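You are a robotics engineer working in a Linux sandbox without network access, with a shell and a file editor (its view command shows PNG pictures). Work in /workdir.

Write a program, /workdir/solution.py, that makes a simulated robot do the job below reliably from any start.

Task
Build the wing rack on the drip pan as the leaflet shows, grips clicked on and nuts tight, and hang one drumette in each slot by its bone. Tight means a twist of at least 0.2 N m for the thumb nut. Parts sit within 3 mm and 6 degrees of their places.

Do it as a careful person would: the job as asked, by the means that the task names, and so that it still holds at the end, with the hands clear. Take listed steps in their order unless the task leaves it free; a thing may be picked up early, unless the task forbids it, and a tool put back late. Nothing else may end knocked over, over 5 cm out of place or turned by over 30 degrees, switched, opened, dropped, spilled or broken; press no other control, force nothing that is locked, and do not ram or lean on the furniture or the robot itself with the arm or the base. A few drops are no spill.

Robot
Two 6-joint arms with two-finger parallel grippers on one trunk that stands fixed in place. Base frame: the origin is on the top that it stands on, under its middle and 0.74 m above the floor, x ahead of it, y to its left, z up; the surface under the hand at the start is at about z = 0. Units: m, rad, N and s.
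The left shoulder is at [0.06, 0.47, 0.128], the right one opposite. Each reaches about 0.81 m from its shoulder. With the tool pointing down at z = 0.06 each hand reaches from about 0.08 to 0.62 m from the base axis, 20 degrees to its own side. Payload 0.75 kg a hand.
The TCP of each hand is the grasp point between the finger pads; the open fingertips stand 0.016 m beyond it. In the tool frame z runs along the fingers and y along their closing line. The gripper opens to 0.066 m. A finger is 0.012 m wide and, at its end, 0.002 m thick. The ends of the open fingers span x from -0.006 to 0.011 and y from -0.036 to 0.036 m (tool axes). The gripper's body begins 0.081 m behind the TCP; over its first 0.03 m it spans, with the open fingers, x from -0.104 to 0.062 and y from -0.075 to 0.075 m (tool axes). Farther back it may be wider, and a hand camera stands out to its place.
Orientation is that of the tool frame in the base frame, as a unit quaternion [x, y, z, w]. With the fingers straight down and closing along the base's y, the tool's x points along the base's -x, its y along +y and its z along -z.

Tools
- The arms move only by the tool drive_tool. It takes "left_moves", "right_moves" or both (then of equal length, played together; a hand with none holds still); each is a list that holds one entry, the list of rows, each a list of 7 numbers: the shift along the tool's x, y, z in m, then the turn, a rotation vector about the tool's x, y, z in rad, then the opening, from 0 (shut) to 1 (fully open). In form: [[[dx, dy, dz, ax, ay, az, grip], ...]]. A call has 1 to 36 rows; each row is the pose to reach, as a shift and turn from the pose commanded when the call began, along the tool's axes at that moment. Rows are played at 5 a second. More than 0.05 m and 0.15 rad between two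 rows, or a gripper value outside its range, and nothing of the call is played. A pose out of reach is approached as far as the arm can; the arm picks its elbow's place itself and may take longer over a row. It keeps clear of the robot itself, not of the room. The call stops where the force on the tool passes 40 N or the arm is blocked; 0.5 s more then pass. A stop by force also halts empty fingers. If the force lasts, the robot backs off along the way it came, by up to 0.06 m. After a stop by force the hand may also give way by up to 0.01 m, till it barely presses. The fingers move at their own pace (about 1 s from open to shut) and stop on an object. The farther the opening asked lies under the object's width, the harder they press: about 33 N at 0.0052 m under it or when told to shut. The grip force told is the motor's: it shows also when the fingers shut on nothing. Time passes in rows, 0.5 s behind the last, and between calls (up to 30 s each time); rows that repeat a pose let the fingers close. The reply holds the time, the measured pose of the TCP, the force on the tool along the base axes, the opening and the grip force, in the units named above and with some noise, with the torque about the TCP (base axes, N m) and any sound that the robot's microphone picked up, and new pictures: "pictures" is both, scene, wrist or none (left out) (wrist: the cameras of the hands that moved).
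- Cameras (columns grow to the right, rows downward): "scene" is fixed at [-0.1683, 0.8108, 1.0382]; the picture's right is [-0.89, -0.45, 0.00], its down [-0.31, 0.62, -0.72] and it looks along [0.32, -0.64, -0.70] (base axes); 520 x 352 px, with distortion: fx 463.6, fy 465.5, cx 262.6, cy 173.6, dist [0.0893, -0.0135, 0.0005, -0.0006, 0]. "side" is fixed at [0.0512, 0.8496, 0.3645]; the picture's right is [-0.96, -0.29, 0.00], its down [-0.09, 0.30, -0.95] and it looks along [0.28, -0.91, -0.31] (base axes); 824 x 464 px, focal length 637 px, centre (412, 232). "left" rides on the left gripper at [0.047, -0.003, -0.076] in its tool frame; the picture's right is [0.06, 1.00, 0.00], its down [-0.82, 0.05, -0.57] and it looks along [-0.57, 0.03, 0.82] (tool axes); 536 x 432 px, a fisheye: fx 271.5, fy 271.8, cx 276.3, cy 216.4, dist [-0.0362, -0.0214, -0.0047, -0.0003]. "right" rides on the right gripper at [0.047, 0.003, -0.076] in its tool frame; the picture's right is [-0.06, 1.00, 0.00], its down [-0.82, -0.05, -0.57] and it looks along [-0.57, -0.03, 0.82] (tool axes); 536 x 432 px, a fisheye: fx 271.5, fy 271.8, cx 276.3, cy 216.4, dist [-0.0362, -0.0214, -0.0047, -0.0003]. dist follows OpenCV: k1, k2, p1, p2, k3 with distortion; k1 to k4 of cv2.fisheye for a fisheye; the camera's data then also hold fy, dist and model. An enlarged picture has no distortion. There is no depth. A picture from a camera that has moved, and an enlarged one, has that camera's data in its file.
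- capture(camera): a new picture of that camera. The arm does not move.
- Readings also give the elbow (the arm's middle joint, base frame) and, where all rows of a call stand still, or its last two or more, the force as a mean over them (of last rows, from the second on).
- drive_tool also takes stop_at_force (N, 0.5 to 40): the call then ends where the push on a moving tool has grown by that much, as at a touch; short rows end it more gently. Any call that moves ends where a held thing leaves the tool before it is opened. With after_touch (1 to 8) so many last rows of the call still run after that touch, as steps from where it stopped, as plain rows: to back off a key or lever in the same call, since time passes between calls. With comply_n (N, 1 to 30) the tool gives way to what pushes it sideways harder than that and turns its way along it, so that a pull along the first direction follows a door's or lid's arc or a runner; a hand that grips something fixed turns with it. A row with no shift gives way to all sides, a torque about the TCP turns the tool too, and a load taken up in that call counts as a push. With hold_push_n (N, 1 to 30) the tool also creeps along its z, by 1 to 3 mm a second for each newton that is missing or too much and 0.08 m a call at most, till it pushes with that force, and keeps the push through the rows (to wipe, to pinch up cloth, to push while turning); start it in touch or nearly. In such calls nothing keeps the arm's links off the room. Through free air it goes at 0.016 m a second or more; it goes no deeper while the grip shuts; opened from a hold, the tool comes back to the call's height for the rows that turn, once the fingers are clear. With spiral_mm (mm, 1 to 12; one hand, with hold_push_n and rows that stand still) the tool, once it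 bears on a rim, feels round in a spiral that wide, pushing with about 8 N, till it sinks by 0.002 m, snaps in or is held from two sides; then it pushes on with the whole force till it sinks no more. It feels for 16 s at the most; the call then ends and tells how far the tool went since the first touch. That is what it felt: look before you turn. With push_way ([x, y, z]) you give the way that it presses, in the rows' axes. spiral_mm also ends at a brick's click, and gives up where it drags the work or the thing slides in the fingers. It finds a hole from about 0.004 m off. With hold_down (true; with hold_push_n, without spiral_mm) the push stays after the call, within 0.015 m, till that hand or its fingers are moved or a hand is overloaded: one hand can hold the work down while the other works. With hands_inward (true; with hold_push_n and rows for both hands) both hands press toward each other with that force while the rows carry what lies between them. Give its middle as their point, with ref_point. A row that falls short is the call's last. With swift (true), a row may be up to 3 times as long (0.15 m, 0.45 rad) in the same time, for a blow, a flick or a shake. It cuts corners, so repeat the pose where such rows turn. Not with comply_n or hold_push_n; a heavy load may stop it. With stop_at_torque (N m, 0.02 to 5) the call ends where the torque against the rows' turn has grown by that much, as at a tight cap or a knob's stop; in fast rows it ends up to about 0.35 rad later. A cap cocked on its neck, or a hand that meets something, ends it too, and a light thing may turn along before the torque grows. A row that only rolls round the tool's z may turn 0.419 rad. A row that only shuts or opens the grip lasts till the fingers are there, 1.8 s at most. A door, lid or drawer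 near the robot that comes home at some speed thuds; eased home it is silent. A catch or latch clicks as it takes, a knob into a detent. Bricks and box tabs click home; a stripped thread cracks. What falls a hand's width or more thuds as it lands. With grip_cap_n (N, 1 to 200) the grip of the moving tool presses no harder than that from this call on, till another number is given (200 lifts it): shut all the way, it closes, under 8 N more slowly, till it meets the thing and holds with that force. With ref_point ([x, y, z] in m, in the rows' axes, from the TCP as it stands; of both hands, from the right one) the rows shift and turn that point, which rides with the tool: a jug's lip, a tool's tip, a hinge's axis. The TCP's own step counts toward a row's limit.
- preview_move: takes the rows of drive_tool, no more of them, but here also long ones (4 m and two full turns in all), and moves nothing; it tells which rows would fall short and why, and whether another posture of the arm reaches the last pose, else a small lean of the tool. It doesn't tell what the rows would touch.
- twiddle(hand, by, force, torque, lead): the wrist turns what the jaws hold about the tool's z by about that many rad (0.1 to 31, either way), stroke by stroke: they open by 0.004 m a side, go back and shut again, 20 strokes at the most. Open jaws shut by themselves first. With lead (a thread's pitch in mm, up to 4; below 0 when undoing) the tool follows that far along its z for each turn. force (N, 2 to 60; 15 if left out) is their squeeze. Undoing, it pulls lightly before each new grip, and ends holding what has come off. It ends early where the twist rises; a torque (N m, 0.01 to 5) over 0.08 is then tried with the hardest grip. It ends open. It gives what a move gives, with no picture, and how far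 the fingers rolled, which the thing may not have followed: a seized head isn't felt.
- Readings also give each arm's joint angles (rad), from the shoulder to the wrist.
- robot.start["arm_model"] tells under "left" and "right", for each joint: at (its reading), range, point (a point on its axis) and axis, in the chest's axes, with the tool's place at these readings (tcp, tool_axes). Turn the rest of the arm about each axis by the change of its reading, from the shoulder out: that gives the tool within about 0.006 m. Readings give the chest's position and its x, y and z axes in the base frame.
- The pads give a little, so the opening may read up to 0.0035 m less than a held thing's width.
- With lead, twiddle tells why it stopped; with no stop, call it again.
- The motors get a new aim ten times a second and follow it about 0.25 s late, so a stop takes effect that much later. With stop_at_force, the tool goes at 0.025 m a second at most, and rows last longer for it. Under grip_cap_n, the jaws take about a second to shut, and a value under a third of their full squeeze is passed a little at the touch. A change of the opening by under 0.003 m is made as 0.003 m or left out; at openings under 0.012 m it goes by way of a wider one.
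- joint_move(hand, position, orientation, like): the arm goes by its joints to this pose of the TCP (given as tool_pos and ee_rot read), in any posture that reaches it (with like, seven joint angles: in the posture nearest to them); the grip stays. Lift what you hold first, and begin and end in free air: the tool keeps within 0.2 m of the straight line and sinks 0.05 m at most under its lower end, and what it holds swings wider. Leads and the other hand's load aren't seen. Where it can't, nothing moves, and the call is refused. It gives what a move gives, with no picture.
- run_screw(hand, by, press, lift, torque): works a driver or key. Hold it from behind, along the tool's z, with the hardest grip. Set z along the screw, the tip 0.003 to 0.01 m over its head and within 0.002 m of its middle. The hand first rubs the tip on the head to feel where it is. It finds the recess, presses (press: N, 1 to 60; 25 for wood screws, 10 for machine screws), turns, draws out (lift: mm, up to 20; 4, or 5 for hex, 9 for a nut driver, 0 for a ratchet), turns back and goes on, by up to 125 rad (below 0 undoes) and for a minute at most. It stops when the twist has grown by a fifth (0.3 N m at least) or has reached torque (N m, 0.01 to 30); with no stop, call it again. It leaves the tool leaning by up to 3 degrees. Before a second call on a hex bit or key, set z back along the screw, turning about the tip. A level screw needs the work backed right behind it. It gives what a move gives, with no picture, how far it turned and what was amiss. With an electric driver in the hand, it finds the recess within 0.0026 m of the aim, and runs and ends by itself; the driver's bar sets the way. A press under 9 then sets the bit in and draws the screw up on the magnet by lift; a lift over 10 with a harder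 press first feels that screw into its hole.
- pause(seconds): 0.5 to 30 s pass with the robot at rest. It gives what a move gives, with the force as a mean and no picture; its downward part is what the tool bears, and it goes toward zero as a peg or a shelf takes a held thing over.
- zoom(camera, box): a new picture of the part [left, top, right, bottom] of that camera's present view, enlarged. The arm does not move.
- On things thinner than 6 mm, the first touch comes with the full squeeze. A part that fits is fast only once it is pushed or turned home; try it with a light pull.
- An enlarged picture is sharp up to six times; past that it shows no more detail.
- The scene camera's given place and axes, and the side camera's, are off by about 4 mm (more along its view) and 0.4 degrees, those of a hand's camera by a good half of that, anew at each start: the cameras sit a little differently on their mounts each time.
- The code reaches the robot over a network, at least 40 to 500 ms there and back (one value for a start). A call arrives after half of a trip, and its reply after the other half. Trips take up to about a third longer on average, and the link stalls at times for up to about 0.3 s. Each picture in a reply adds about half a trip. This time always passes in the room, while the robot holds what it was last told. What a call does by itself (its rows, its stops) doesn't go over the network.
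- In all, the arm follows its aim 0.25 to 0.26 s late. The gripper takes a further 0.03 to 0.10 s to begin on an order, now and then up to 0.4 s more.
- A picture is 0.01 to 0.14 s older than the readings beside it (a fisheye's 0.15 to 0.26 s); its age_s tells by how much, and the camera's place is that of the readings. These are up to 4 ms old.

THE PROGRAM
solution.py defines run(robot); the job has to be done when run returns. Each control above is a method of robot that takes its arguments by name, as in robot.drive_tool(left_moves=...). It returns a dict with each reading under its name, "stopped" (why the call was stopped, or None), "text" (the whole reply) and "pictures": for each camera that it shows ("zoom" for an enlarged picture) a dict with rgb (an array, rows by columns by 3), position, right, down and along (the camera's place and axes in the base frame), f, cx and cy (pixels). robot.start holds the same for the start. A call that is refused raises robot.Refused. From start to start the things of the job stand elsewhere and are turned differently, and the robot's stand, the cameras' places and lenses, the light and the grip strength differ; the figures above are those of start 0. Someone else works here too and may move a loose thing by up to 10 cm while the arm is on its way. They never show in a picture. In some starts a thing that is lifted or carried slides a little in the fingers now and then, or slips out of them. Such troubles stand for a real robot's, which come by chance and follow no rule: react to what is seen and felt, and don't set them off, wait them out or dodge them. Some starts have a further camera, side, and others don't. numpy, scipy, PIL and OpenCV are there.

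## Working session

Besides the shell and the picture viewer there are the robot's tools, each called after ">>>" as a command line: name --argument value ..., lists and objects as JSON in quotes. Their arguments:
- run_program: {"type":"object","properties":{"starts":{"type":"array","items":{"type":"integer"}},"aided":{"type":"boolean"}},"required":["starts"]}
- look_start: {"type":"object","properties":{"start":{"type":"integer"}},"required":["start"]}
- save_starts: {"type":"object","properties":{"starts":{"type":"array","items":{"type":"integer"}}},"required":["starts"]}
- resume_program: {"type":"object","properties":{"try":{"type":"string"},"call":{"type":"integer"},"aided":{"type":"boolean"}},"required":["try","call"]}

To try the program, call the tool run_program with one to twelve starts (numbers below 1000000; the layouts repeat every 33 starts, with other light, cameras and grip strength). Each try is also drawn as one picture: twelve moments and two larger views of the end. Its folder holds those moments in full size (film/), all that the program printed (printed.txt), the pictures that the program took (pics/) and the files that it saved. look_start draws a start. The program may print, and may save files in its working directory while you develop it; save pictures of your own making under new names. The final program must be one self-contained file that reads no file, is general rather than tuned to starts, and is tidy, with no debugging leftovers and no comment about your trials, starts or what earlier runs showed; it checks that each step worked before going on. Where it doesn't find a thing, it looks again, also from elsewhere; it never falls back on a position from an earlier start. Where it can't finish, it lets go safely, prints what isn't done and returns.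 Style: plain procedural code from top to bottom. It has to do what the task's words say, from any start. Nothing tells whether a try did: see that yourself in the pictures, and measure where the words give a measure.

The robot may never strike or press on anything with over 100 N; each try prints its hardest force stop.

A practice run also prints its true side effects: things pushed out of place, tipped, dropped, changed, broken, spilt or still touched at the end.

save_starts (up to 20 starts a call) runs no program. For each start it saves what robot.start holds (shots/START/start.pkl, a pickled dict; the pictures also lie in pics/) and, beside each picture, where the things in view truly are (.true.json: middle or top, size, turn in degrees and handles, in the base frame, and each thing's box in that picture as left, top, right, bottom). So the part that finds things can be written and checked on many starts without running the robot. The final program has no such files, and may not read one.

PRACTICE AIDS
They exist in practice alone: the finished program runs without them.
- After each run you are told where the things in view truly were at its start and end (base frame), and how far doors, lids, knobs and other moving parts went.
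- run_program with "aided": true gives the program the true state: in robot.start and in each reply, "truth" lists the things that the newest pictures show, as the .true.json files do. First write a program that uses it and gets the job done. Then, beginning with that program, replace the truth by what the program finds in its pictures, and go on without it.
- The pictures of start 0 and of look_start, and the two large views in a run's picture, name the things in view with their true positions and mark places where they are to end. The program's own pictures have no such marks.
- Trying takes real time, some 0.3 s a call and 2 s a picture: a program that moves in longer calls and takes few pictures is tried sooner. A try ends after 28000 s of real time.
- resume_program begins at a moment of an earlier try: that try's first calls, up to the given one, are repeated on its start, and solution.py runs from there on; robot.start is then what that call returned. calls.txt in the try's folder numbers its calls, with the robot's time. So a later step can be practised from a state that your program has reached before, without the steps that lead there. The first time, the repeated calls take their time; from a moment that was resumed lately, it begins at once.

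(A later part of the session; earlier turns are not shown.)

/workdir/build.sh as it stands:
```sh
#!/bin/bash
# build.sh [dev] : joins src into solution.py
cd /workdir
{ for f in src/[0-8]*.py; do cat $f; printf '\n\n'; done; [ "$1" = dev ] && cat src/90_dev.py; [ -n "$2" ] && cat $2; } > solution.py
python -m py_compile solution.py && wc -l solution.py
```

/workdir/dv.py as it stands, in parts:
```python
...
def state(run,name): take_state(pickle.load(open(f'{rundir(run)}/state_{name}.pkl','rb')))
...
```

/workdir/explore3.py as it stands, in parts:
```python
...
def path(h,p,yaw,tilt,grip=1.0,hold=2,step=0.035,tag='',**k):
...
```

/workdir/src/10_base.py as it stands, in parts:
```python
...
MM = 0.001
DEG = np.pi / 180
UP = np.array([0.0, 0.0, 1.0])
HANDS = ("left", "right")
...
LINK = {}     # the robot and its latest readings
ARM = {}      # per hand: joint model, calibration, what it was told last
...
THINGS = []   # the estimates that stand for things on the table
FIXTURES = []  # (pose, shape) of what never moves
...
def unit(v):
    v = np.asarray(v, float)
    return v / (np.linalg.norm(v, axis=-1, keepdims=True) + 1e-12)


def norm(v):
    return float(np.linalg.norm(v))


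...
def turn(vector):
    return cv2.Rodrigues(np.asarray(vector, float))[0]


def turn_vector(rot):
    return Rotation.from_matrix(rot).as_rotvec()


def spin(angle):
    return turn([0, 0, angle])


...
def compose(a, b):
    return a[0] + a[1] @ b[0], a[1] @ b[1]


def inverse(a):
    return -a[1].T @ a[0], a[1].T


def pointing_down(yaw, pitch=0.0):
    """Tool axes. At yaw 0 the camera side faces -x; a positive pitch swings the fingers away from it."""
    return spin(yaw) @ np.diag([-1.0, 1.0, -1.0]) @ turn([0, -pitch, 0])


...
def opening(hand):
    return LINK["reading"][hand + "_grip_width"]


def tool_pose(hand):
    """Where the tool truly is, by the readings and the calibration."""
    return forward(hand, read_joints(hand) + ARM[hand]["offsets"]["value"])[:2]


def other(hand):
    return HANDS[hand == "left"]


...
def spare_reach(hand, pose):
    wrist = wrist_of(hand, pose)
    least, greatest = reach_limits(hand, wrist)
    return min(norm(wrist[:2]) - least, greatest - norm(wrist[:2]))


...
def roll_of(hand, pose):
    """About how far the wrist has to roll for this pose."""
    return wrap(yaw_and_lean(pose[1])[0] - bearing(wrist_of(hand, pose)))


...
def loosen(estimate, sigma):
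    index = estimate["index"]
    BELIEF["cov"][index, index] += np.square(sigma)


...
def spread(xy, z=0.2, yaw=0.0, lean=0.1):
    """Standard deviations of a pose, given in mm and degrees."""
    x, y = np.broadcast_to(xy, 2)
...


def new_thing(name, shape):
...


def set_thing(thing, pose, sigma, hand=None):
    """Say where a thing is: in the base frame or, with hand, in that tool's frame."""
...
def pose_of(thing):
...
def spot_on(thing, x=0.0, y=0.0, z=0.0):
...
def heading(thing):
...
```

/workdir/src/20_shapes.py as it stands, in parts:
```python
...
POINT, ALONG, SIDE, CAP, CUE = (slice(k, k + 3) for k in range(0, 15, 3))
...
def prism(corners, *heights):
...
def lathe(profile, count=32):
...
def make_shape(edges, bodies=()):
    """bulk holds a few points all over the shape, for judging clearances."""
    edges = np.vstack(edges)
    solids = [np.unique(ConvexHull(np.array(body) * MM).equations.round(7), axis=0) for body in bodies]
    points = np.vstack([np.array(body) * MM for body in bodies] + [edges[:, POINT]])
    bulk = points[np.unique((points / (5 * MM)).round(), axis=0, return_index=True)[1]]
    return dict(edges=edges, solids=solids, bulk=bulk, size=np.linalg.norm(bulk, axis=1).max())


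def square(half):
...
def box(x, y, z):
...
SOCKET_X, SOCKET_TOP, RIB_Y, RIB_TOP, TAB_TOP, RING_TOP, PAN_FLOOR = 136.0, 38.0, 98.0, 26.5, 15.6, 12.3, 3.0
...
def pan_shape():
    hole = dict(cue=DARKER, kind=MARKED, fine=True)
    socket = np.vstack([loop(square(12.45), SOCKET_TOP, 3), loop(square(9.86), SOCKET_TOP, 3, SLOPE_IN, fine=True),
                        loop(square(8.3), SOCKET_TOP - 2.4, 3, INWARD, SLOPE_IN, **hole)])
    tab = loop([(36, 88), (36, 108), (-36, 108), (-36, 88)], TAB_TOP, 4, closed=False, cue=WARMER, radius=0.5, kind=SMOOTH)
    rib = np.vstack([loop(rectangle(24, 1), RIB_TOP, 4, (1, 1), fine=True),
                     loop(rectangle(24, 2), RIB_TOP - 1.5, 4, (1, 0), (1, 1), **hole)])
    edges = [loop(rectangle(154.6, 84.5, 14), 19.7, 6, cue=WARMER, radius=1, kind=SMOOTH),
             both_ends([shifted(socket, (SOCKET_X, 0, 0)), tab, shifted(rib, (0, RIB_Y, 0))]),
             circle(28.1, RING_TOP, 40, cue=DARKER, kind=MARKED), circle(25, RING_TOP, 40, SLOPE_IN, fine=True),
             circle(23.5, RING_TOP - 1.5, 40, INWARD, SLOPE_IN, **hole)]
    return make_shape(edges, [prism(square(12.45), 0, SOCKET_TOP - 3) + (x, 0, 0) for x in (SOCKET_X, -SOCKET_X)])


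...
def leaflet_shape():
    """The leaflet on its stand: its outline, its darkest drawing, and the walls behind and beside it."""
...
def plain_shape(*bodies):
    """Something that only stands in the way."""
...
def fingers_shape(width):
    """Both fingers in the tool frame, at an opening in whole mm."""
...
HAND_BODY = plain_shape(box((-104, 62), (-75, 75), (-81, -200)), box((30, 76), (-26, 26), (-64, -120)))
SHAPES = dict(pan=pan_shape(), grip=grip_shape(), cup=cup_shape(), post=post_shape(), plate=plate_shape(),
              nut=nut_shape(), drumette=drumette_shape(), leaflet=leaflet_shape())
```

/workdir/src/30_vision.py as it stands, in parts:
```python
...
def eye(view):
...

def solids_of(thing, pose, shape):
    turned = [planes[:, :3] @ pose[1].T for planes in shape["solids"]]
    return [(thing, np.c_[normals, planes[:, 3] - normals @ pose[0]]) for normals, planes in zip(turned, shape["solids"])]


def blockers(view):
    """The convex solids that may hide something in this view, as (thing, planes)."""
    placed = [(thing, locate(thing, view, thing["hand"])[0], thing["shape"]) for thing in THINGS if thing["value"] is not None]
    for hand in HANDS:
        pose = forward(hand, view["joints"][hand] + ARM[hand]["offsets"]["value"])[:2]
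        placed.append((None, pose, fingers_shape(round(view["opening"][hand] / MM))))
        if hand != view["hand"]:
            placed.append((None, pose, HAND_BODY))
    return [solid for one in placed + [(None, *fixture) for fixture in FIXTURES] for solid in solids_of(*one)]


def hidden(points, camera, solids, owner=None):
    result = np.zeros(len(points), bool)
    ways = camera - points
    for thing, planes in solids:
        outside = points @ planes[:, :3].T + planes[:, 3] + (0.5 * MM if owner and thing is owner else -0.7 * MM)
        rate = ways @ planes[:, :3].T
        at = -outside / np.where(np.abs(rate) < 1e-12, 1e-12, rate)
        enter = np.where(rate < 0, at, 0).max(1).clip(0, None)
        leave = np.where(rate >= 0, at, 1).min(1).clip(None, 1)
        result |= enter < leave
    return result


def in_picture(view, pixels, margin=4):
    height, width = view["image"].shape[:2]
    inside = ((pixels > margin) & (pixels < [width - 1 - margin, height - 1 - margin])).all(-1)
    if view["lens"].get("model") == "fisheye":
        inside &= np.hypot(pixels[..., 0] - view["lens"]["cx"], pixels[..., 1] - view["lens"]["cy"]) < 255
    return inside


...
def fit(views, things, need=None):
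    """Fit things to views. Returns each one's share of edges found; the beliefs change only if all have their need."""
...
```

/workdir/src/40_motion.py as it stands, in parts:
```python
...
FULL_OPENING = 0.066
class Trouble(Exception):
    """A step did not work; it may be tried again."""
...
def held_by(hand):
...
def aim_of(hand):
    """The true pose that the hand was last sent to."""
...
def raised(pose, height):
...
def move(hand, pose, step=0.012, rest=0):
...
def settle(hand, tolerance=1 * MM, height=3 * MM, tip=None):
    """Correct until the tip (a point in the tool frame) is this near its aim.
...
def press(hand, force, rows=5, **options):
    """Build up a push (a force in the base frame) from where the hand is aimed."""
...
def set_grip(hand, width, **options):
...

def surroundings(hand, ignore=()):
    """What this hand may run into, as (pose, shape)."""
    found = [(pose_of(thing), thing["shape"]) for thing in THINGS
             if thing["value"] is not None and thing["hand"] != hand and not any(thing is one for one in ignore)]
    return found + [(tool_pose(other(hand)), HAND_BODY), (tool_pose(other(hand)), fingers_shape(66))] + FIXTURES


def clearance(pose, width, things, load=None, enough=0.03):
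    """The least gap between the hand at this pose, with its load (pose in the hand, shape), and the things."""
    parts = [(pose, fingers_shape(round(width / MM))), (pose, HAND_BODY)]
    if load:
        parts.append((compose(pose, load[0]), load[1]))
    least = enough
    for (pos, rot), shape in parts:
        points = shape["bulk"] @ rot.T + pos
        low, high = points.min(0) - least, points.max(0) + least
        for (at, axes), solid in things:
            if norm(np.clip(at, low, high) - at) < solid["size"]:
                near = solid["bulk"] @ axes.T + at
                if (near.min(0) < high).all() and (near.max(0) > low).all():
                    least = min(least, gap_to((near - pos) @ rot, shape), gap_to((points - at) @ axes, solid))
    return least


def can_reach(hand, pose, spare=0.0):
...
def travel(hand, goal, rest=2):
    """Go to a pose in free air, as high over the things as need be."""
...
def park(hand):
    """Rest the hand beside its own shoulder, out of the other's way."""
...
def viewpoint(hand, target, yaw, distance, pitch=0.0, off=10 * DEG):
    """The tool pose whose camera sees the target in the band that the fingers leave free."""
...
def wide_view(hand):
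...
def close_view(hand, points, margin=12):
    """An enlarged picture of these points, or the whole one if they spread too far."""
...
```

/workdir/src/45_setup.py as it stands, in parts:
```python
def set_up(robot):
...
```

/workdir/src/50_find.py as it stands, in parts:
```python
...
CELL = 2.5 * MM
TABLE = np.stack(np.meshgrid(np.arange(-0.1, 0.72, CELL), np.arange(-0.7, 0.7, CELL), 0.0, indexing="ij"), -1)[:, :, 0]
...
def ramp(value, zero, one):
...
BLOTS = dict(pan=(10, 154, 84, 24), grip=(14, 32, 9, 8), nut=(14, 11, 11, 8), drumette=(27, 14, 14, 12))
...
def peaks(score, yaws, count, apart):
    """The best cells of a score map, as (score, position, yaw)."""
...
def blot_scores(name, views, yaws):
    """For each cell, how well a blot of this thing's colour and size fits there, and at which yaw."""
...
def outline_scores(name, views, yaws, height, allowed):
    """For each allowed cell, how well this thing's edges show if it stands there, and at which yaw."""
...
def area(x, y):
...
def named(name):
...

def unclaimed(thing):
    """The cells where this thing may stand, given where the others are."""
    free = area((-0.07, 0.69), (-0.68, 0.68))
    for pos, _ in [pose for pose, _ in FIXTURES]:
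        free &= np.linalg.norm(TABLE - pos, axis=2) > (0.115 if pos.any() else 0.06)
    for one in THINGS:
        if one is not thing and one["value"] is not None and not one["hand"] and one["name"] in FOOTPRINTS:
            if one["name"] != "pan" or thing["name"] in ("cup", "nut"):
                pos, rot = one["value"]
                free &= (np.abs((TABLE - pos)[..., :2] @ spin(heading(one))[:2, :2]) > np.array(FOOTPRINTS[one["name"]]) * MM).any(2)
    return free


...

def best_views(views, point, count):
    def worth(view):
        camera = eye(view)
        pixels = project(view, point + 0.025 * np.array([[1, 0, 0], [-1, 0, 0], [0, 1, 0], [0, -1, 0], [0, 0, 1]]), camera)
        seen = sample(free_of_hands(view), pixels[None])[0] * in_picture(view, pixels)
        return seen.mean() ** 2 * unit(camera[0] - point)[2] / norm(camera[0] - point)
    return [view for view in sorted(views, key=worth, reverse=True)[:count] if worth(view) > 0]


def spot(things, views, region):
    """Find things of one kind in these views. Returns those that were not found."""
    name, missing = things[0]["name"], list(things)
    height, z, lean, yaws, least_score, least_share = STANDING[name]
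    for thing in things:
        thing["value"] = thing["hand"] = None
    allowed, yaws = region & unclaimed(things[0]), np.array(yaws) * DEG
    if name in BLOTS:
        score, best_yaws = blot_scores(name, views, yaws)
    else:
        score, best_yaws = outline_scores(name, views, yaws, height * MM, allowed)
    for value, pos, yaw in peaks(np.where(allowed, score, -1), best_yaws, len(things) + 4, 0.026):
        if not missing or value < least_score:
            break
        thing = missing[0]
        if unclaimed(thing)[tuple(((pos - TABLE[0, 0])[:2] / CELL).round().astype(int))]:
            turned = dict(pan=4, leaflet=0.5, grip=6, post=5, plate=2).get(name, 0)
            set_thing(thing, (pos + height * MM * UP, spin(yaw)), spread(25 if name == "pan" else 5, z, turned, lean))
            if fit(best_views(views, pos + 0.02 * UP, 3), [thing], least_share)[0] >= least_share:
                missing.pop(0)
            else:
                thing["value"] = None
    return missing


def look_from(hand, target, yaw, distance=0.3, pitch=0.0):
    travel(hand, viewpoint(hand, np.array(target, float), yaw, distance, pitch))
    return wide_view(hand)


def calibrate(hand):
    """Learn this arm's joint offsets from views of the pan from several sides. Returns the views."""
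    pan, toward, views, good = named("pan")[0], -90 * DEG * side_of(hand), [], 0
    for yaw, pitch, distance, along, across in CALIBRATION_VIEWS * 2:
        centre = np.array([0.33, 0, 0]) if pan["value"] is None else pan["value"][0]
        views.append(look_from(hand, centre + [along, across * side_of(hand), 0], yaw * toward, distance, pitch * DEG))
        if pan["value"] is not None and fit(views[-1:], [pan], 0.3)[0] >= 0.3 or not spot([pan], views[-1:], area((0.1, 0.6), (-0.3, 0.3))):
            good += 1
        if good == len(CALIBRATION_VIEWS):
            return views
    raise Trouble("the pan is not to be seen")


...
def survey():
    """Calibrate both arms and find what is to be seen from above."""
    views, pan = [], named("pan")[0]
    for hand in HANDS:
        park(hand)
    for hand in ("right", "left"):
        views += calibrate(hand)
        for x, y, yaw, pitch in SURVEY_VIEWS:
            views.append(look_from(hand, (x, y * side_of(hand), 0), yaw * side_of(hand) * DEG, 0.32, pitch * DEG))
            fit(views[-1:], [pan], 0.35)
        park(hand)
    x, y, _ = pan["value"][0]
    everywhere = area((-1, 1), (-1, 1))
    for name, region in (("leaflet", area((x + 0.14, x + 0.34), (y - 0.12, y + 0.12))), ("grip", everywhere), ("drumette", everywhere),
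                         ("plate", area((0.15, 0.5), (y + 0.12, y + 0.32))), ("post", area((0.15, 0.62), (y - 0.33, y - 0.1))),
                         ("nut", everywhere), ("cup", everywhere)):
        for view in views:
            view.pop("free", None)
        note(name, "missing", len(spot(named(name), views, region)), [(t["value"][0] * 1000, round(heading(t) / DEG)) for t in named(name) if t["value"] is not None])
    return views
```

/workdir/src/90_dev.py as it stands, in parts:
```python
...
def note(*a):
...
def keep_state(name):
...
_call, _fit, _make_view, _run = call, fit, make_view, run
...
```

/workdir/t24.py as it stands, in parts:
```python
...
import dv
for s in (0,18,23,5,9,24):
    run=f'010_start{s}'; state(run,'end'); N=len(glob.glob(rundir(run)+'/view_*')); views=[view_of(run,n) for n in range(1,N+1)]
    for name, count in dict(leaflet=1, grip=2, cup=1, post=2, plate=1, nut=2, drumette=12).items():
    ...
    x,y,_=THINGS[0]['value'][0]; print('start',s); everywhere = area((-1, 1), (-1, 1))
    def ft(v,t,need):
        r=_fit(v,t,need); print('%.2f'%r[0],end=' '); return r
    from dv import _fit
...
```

```bash
cd /workdir && python - <<'E'
s=open('src/20_shapes.py').read()
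s=s.replace('''    solids = [np.unique(ConvexHull(np.array(body) * MM).equations.round(7), axis=0) for body in bodies]
    points = np.vstack([np.array(body) * MM for body in bodies] + [edges[:, POINT]])
''','''    bodies = [np.array(body) * MM for body in bodies]
    solids = [np.unique(ConvexHull(body).equations.round(7), axis=0) for body in bodies]
    balls = [(body.mean(0), np.linalg.norm(body - body.mean(0), axis=1).max() + MM) for body in bodies]
    points = np.vstack(bodies + [edges[:, POINT]])
''').replace('solids=solids, bulk=bulk','solids=solids, balls=balls, bulk=bulk')
s=s.replace('''    return make_shape(edges, [prism(square(12.45), 0, SOCKET_TOP - 3) + (x, 0, 0) for x in (SOCKET_X, -SOCKET_X)])''','''    bodies = [prism(square(12.45), 0, SOCKET_TOP - 3) + (SOCKET_X, 0, 0), box((-35, 35), (84, 107), (12, TAB_TOP - 0.5))]
    return make_shape(edges, [body * (side, side, 1) for body in bodies for side in (1, -1)])''')
s=s.replace('leaflet=leaflet_shape())','leaflet=leaflet_shape(),\n              holder=plain_shape(prism(square(13), 0, 20)))')
open('src/20_shapes.py','w').write(s)
s=open('src/30_vision.py').read()
a=s.index('def solids_of'); b=s.index('def blockers')
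s=s[:a]+'''def solids_of(thing, pose, shape):
    """A shape's solids in the base frame, as (thing, planes, middle, radius)."""
    found = []
    for planes, (middle, radius) in zip(shape["solids"], shape["balls"]):
        normals = planes[:, :3] @ pose[1].T
        found.append((thing, np.c_[normals, planes[:, 3] - normals @ pose[0]], pose[0] + pose[1] @ middle, radius))
    return found


'''+s[b:]
s=s.replace('"""The convex solids that may hide something in this view, as (thing, planes)."""','"""The convex solids that may hide something in this view."""')
a=s.index('def hidden'); b=s.index('def in_picture')
s=s[:a]+'''def hidden(points, camera, solids, owner=None):
    result = np.zeros(len(points), bool)
    if not solids:
        return result
    middles, radii = np.array([solid[2] for solid in solids]) - camera, np.array([solid[3] for solid in solids])
    near = (middles ** 2).sum(1) - (unit(points - camera) @ middles.T).clip(0) ** 2 < radii ** 2
    for k in np.flatnonzero(near.any(0)):
        (thing, planes), some = solids[k][:2], points[near[:, k]]
        outside = some @ planes[:, :3].T + planes[:, 3] + (0.5 * MM if owner and thing is owner else -0.7 * MM)
        rate = (camera - some) @ planes[:, :3].T
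        at = -outside / np.where(np.abs(rate) < 1e-12, 1e-12, rate)
        enter = np.where(rate < 0, at, 0).max(1).clip(0, None)
        leave = np.where(rate >= 0, at, 1).min(1).clip(None, 1)
        result[near[:, k]] |= enter < leave
    return result


'''+s[b:]
open('src/30_vision.py','w').write(s)

s=open('src/50_find.py').read()
a=s.index('def unclaimed'); b=s.index('def best_views')
s=s[:a]+'''# half sizes of the patch round each kind in which no other thing's middle can stand
FOOTPRINTS = dict(pan=(160, 92), grip=(36, 14), cup=(26, 26), post=(20, 20), plate=(150, 52), nut=(18, 18),
                  drumette=(26, 26), leaflet=(112, 220))
# per kind: the height it stands at, how unsure that, its lean and yaw are, its yaws, its least score and share of edges
STANDING = dict(pan=(0, 0.2, 0.1, 4, range(-40, 41, 4), 0.5, 0.3), leaflet=(0, 1, 0.3, 0.5, [0], 0.25, 0.4),
                grip=(5, 4, 4, 6, range(0, 180, 10), 0.55, 0.33), cup=(0, 0.5, 0.2, 0, [0], 0.25, 0.33),
                post=(8, 1, 0.7, 5, [0], 0.15, 0.36), plate=(20, 1.5, 0.3, 2, range(-12, 13, 4), 0.25, 0.4),
                nut=(5, 4, 3, 0, [0], 0.4, 0.4), drumette=(5, 1.5, 1.5, 0, [0], 0.2, 0.33))


def unclaimed(thing):
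    """The cells where this thing may stand, given where the others are."""
    free = area((-0.07, 0.69), (-0.68, 0.68))
    for (pos, _), shape in FIXTURES:
        free &= np.linalg.norm(TABLE - pos, axis=2) > shape["bulk"][:, 0].max() + 0.008
    for one in THINGS:
        if one is not thing and one["value"] is not None and not one["hand"] and one["name"] in FOOTPRINTS:
            if one["name"] != "pan" or thing["name"] in ("cup", "nut"):
                middle = spot_on(one, 0.1 if one["name"] == "leaflet" else 0)
                free &= (np.abs((TABLE - middle) @ spin(heading(one)))[..., :2] > np.array(FOOTPRINTS[one["name"]]) * MM).any(2)
    return free


'''+s[b:]
a=s.index('def spot('); b=s.index('def look_from')
s=s[:a]+'''def spot(things, views, region):
    """Find things of one kind in these views. Returns those that were not found."""
    name, missing = things[0]["name"], list(things)
    height, z, lean, turned, yaws, least_score, least_share = STANDING[name]
    for thing in things:
        thing["value"] = thing["hand"] = None
    allowed, yaws = region & unclaimed(things[0]), np.array(yaws) * DEG
    if name in BLOTS:
        score, best_yaws = blot_scores(name, views, yaws)
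    else:
        score, best_yaws = outline_scores(name, views, yaws, height * MM, allowed)

    def share_at(pos, yaw, need=None):
        set_thing(missing[0], (pos + height * MM * UP, spin(yaw)), spread(25 if name == "pan" else 5, z, turned, lean))
        share = fit(best_views(views, pos + 0.02 * UP, 3), missing[:1], need)[0]
        if need is None or share < need:
            missing[0]["value"] = None
        return share

    guesses = [guess for guess in peaks(np.where(allowed, score, -1), best_yaws, len(things) + 3, 0.026) if guess[0] > least_score]
    if name not in BLOTS:
        guesses.sort(key=lambda guess: -guess[0] - share_at(*guess[1:]))
    for _, pos, yaw in guesses:
        if missing and unclaimed(missing[0])[tuple(((pos - TABLE[0, 0])[:2] / CELL).round().astype(int))]:
            if share_at(pos, yaw, least_share) >= least_share:
                missing.pop(0)
    return missing


'''+s[b:]
s=s.replace('''    return views
'''.join(['','']) if False else '''if t["value"] is not None])
    return views''','''if t["value"] is not None])
    for post in named("post"):
        if post["value"] is not None:
            set_thing(new_thing("holder", SHAPES["holder"]), post["value"], spread(1))
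    return views''')
open('src/50_find.py','w').write(s)
E
cat > src/60_handle.py <<'E'
# ---------------------------------------------------------------- taking things up and setting them down

def hold(height, inset, width, openings, yaws, offsets=(0,), pitches=range(-30, 41, 10), ahead=3, force=200):
    """How a kind is taken: at what height on it, how far from the fingertips, and so on (mm, degrees, N)."""
    grasps = []
    for yaw in yaws:
        for pitch in pitches:
            for offset in offsets:
                rot = pointing_down(yaw * DEG, pitch * DEG)
                pos = (np.array([offset, 0, height]) - rot @ [ahead, 0, 16 - inset]) * MM
                grasps += [dict(pose=(pos, rot), pitch=pitch, width=width * MM, opening=wide * MM, force=force,
                                cost=abs(pitch) / 20 + (pitch < 0) * 0.2 + abs(offset) / 8 + (openings[0] - wide) / 8) for wide in openings]
    return sorted(grasps, key=lambda grasp: grasp["cost"])


ALL_ROUND = range(0, 360, 30)
GRASPS = dict(grip=hold(11, 5, 18.3, (34, 25), (0, 180), (0, -20, 20)),
              cup=hold(21, 7, 45, (62, 54), ALL_ROUND, force=15),
              post=hold(92, 10, 16, (34,), (0, 90, 180, 270)),
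              plate=hold(11, 6, 4.8, (24,), (0, 180), pitches=(0, 10, 20)),
              nut=hold(10, 6.5, 26.2, (42, 35), ALL_ROUND, ahead=0.5),
              drumette=hold(76, 6, 18.5, (38,), ALL_ROUND),
              pan=hold(31, 7, 24.9, (44,), (0, 180), (-SOCKET_X,)))
# the yaws at which each kind looks the same
SYMMETRY = dict(grip=(0, 180), cup=ALL_ROUND, post=(0, 90, 180, 270), plate=(0, 180), nut=ALL_ROUND, drumette=ALL_ROUND, pan=(0,))


def turned_by(pose, yaw):
    return pose[0], pose[1] @ spin(yaw)


def stance_cost(hand, pose, width, things, lift):
    """How awkward it is for the hand to stand here and to rise by lift."""
    spare = min(spare_reach(hand, pose), spare_reach(hand, raised(pose, lift)))
    if not can_reach(hand, pose) or spare < 0.002:
        return np.inf
    gap = min(clearance(raised(pose, height), width, things) for height in (0, lift))
    body = min(clearance(raised(pose, height), None, things) for height in (0, lift))
    cost = 6 * ramp(gap, 0.006, 0) + 40 * ramp(gap, 0.001, -0.005) + 4 * ramp(body, 0.02, 0) + ramp(spare, 0.02, 0)
    return cost + (roll_of(hand, pose) / np.pi) ** 2


def plan_move(thing, goal, hands=HANDS, lifts=(0.01, 0.01), allow=None, yaws=None):
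    """The hand, grasp and final yaw that take a thing to its goal most easily, or None."""
    best, start = dict(cost=12), pose_of(thing)
    for hand in hands:
        things, known = surroundings(hand, [thing], alone=True), {}

        def cost_at(pose, width, lift):
            key = (*pose[0].round(4), *pose[1].round(2).ravel(), width)
            if key not in known:
                known[key] = stance_cost(hand, pose, width, things, lift)
            return known[key]

        for grasp in GRASPS[thing["name"]]:
            if grasp["cost"] < best["cost"] and (allow is None or allow(grasp)):
                taking = grasp["cost"] + cost_at(compose(start, grasp["pose"]), grasp["opening"], lifts[0])
                for yaw in np.array(SYMMETRY[thing["name"]]) * DEG if taking < best["cost"] else ():
                    end = compose(turned_by(goal, yaw), grasp["pose"])
                    if yaws is None or yaws(hand, end):
                        cost = taking + cost_at(end, grasp["width"] + 0.006, lifts[1])
                        if cost < best["cost"]:
                            best = dict(cost=cost, hand=hand, grasp=grasp, yaw=yaw)
    return best if "hand" in best else None


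def outline_of(thing, low=-1.0, high=1.0):
    pos, rot = pose_of(thing)
    points = thing["shape"]["bulk"]
    return points[(points[:, 2] > low) & (points[:, 2] < high)] @ rot.T + pos


def take(hand, thing, grasp):
    """Look at a thing from close by and shut the fingers on it."""
    name, arm = thing["name"], ARM[hand]
    _, z, lean, turned, _, _, least_share = STANDING[name]
    park(other(hand))
    arm["grip"] = max(grasp["opening"] / FULL_OPENING, 0.8)
    top = thing["shape"]["bulk"][:, 2].max() - grasp["pose"][0][2] + 0.016
    travel(hand, raised(compose(pose_of(thing), grasp["pose"]), top + 0.035))
    views = [wide_view(hand) if name in ("plate", "pan") else close_view(hand, outline_of(thing), 22)]
    before = thing["value"][0]
    loosen(thing, spread(4, 0.3, min(turned, 3), lean / 4))
    if fit(views, [thing], least_share)[0] < least_share or norm(thing["value"][0] - before) > 0.012:
        raise Trouble(f"the {name} is not where it was")
    pose = compose(pose_of(thing), grasp["pose"])
    arm["grip"] = grasp["opening"] / FULL_OPENING
    move(hand, raised(pose, min(top + 0.004, 0.03)))
    settle(hand, 1.2 * MM)
    move(hand, pose, 0.005)
    miss = settle(hand, 0.8 * MM, 1.2 * MM)
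    pos, rot = compose(inverse(tool_pose(hand)), pose_of(thing))
    set_grip(hand, 0, grip_cap_n=grasp["force"])
    note("take", name, "miss", miss * 1000, "width", opening(hand) * 1000, "force", LINK["reading"][hand + "_gripper_force"], "moved", (tool_pose(hand)[0] - pose[0]) * 1000)
    if not grasp["width"] - 0.005 < opening(hand) < grasp["width"] + 0.003:
        raise Trouble(f"the fingers did not close on the {name}")
    square_on = inverse(grasp["pose"])
    pitched = turn_vector(rot @ square_on[1].T) * [0, 1, 0]
    set_thing(thing, (pos * [1, 0, 1], turn(pitched) @ square_on[1]), IN_HAND, hand)


IN_HAND = np.array([0.8 * MM, 0.5 * MM, 0.8 * MM, 0.7 * DEG, 1.0 * DEG, 0.7 * DEG])
SLIPPED = np.array([4 * MM, 0.5 * MM, 4 * MM, 1 * DEG, 8 * DEG, 1.5 * DEG])


def tool_for(thing, goal):
    return compose(goal, inverse(thing["value"]))


def let_go(hand, width):
    thing = held_by(hand)
    pose = pose_of(thing)
    set_grip(hand, width)
    set_thing(thing, pose, spread(1.5, 1, 1.5, 1))


def seat_pose(seat):
    return compose(named("pan")[0]["value"], seat)


def seat(x=0.0, y=0.0, z=0.0):
    return np.array([x, y, z]) * MM, np.eye(3)


def carry_along():
    for thing in THINGS:
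        if thing["seat"] and not thing["hand"]:
            thing["value"] = seat_pose(thing["seat"])


def take_aim(hand, thing, place, height):
    """Hold the thing over its place on the pan, and see exactly how both stand."""
    pan = named("pan")[0]
    travel(hand, raised(tool_for(thing, seat_pose(place)), height))
    target = seat_pose(place)[0] + 0.022 * np.array([[1, 1, 1], [1, -1, 0], [-1, 1, 0], [-1, -1, 1]])
    views = [wide_view(hand), close_view(hand, np.vstack([outline_of(thing, high=0.03), target]))]
    loosen(pan, spread(2, 0.05, 0.7, 0.02))
    shares = fit(views, [pan, thing], 0.3)
    carry_along()
    if min(shares) < 0.3:
        raise Trouble(f"the pan or the {thing['name']} is not where it should be")
E
python - <<'E'
s=open('/workdir/src/40_motion.py').read()
s=s.replace('''def surroundings(hand, ignore=()):''','''def surroundings(hand, ignore=(), alone=False):''')
s=s.replace('''    return found + [(tool_pose(other(hand)), HAND_BODY), (tool_pose(other(hand)), fingers_shape(66))] + FIXTURES''','''    return found + FIXTURES + [(tool_pose(other(hand)), shape) for shape in (HAND_BODY, fingers_shape(66)) if not alone]''')
s=s.replace('''    parts = [(pose, fingers_shape(round(width / MM))), (pose, HAND_BODY)]
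''','''    parts = [(pose, HAND_BODY if width is None else shape) for shape in (HAND_BODY, fingers_shape(round((width or 0) / MM)))]
''').replace('''    parts = [(pose, HAND_BODY if width is None else shape) for shape in (HAND_BODY, fingers_shape(round((width or 0) / MM)))]
''','''    parts = [(pose, HAND_BODY)] + ([] if width is None else [(pose, fingers_shape(round(width / MM)))])
''')
open('/workdir/src/40_motion.py','w').write(s)
E
cat > src/80_main.py <<'E'
def watch(hand, point, radius=0.06):
    return close_view(hand, point + radius * np.array([[1, 1, 1], [-1, -1, -0.5], [1, -1, 0], [-1, 1, 0]]))


def run(robot):
    set_up(robot)
    survey()
    keep_state("surveyed")
    print("readable", os.path.exists("/workdir/build.sh"), os.getcwd())
    pan = named("pan")[0]
    place = seat(0, -RIB_Y, TAB_TOP)
    grip = named("grip")[0]
    plan = plan_move(grip, seat_pose(place))
    note(plan)
    hand = plan["hand"]
    place = turned_by(place, plan["yaw"])
    take(hand, grip, plan["grasp"])
    move(hand, raised(aim_of(hand), 0.02))
    take_aim(hand, grip, place, 0.035)
    travel("left", viewpoint("left", spot_on(pan, 0, -0.09, 0.02), -50 * DEG, 0.26, 40 * DEG, 25 * DEG))
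    keep_state("aimed")
    goal = tool_for(grip, seat_pose(place))
    move(hand, raised(goal, 0.015))
    note("settled", settle(hand, 0.5 * MM, 1.5 * MM) * 1000)
    watch("left", spot_on(pan, 0, -0.09, 0.02))
    move(hand, raised(goal, 0.004), 0.003)
    note("down", (tool_pose(hand)[0] - goal[0]) * 1000, LINK["reading"][hand + "_ft_force"])
    watch("left", spot_on(pan, 0, -0.09, 0.02))
    for force in (3, 6, 9, 12, 16, 20, 25):
        press(hand, -force * UP, 3)
        note("press", force, (tool_pose(hand)[0] - goal[0]) * 1000, LINK["reading"][hand + "_ft_force"])
        watch("left", spot_on(pan, 0, -0.09, 0.02))
        if tool_pose(hand)[0][2] - goal[0][2] < -0.005:
            break
    press(hand, 0 * UP)
    let_go(hand, 0.026)
    move(hand, raised(goal, 0.04))
    watch("left", spot_on(pan, 0, -0.09, 0.02))
    watch(hand, spot_on(pan, 0, -0.09, 0.02))
E
python - <<'E'
import re
s=open('/workdir/t24.py').read().replace('(0,18,23,5,9,24)','(0,5,9,24)').replace("state(run,'end');","state(run,'end'); FIXTURES[:]=[(p,plain_shape(lathe([(50,0),(50,45),(24,110)],12),lathe([(24,0),(24,700)],12)) if k==0 else plain_shape(lathe([(110,0),(110,20),(65,80),(65,170)],12))) for k,(p,_) in enumerate(FIXTURES)];")
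s+='''    for name,place in (('grip',seat(0,-RIB_Y,TAB_TOP)),('grip',seat(0,RIB_Y,TAB_TOP)),('cup',seat(0,0,3))):
        for t in named(name):
            t0=time.time(); p=plan_move(t,seat_pose(place)); print(name,p and (p['hand'],round(p['cost'],1),p['grasp']['pitch'],p['grasp']['opening'],p['grasp']['pose'][0]*1000,p['yaw']/DEG),'%.1fs'%(time.time()-t0))
'''
s=s.replace("    def ft(v,t,need):\n        r=_fit(v,t,need); print('%.2f'%r[0],end=' '); return r","    def ft(v,t,need):\n        r=_fit(v,t,need); print('%.2f'%r[0] if t[0]['name']=='post' else '',end=' '); return r")
open('/workdir/t24.py','w').write(s)
E
python t24.py | grep -v -E "^ *(leaflet|nut|plate)"
```

```text
start 0
  grip missing 0 3s (336,-203,6,-2) (332,-261,9,-2)
            drumette missing 0 4s 
0.52 0.55 0.52 0.55 post missing 0 5s (409,-234,8,-4) (498,-239,8,-2)
   cup missing 0 18s (88,-150,0,0)
grip ('right', np.float64(5.9), 30, 0.034, array([-2.9 ,  0.  , 22.03]), np.float64(0.0)) 0.8s
grip ('right', np.float64(5.9), 30, 0.034, array([-2.9 ,  0.  , 22.03]), np.float64(0.0)) 1.0s
grip ('right', np.float64(5.9), 30, 0.034, array([-2.9 ,  0.  , 22.03]), np.float64(0.0)) 0.6s
grip ('right', np.float64(5.9), 30, 0.034, array([-2.9 ,  0.  , 22.03]), np.float64(0.0)) 0.8s
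cup ('right', np.float64(1.3), 0, 0.062, array([ 1.5,  2.6, 30. ]), np.float64(0.0)) 1.0s
start 5
  grip missing 0 2s (269,-132,7,-2) (278,-205,7,66)
            drumette missing 0 3s 
0.52 0.54 0.54 0.52 post missing 0 4s (339,-166,8,5) (428,-155,8,6)
   cup missing 0 14s (108,32,0,0)
grip ('right', np.float64(5.9), -20, 0.034, array([-6.58,  0.  , 20.31]), np.float64(180.0)) 0.8s
grip None 0.9s
grip None 0.6s
grip None 0.9s
cup ('left', np.float64(2.6), -20, 0.062, array([ 5.11, -2.95, 28.43]), np.float64(300.0)) 2.3s
start 9
  grip missing 0 2s (278,-85,7,161) (260,-171,9,22)
           drumette missing 1 3s 
0.55 0.49 0.55 0.49 post missing 0 3s (319,-138,8,0) (407,-140,8,-4)
  cup missing 0 14s (48,-122,0,0)
grip ('left', np.float64(6.7), 30, 0.034, array([ 2.9 , -0.  , 22.03]), np.float64(180.0)) 1.2s
grip None 1.0s
grip ('left', np.float64(6.7), 30, 0.034, array([ 2.9 , -0.  , 22.03]), np.float64(180.0)) 1.0s
grip None 0.9s
cup ('right', np.float64(2.0), 0, 0.062, array([ 2.6,  1.5, 30. ]), np.float64(29.999999999999996)) 2.1s
start 24
  grip missing 0 2s (274,-124,7,93) (262,-205,0,-5)
            drumette missing 0 3s 
0.49 0.50 0.27 0.49 0.50 post missing 0 4s (378,-125,7,1) (465,-124,8,-1)
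  cup missing 0 15s (598,-365,0,0)
grip ('right', np.float64(5.4), 0, 0.034, array([ 3.,  0., 22.]), np.float64(0.0)) 1.1s
grip ('right', np.float64(6.6), 0, 0.034, array([-3.,  0., 22.]), np.float64(180.0)) 1.2s
grip ('left', np.float64(4.7), 20, 0.034, array([ 0.94, -0.  , 22.36]), np.float64(180.0)) 0.8s
grip None 1.0s
cup ('right', np.float64(2.4), 20, 0.062, array([-0.26,  0.  , 30.48]), np.float64(90.0)) 0.6s
```

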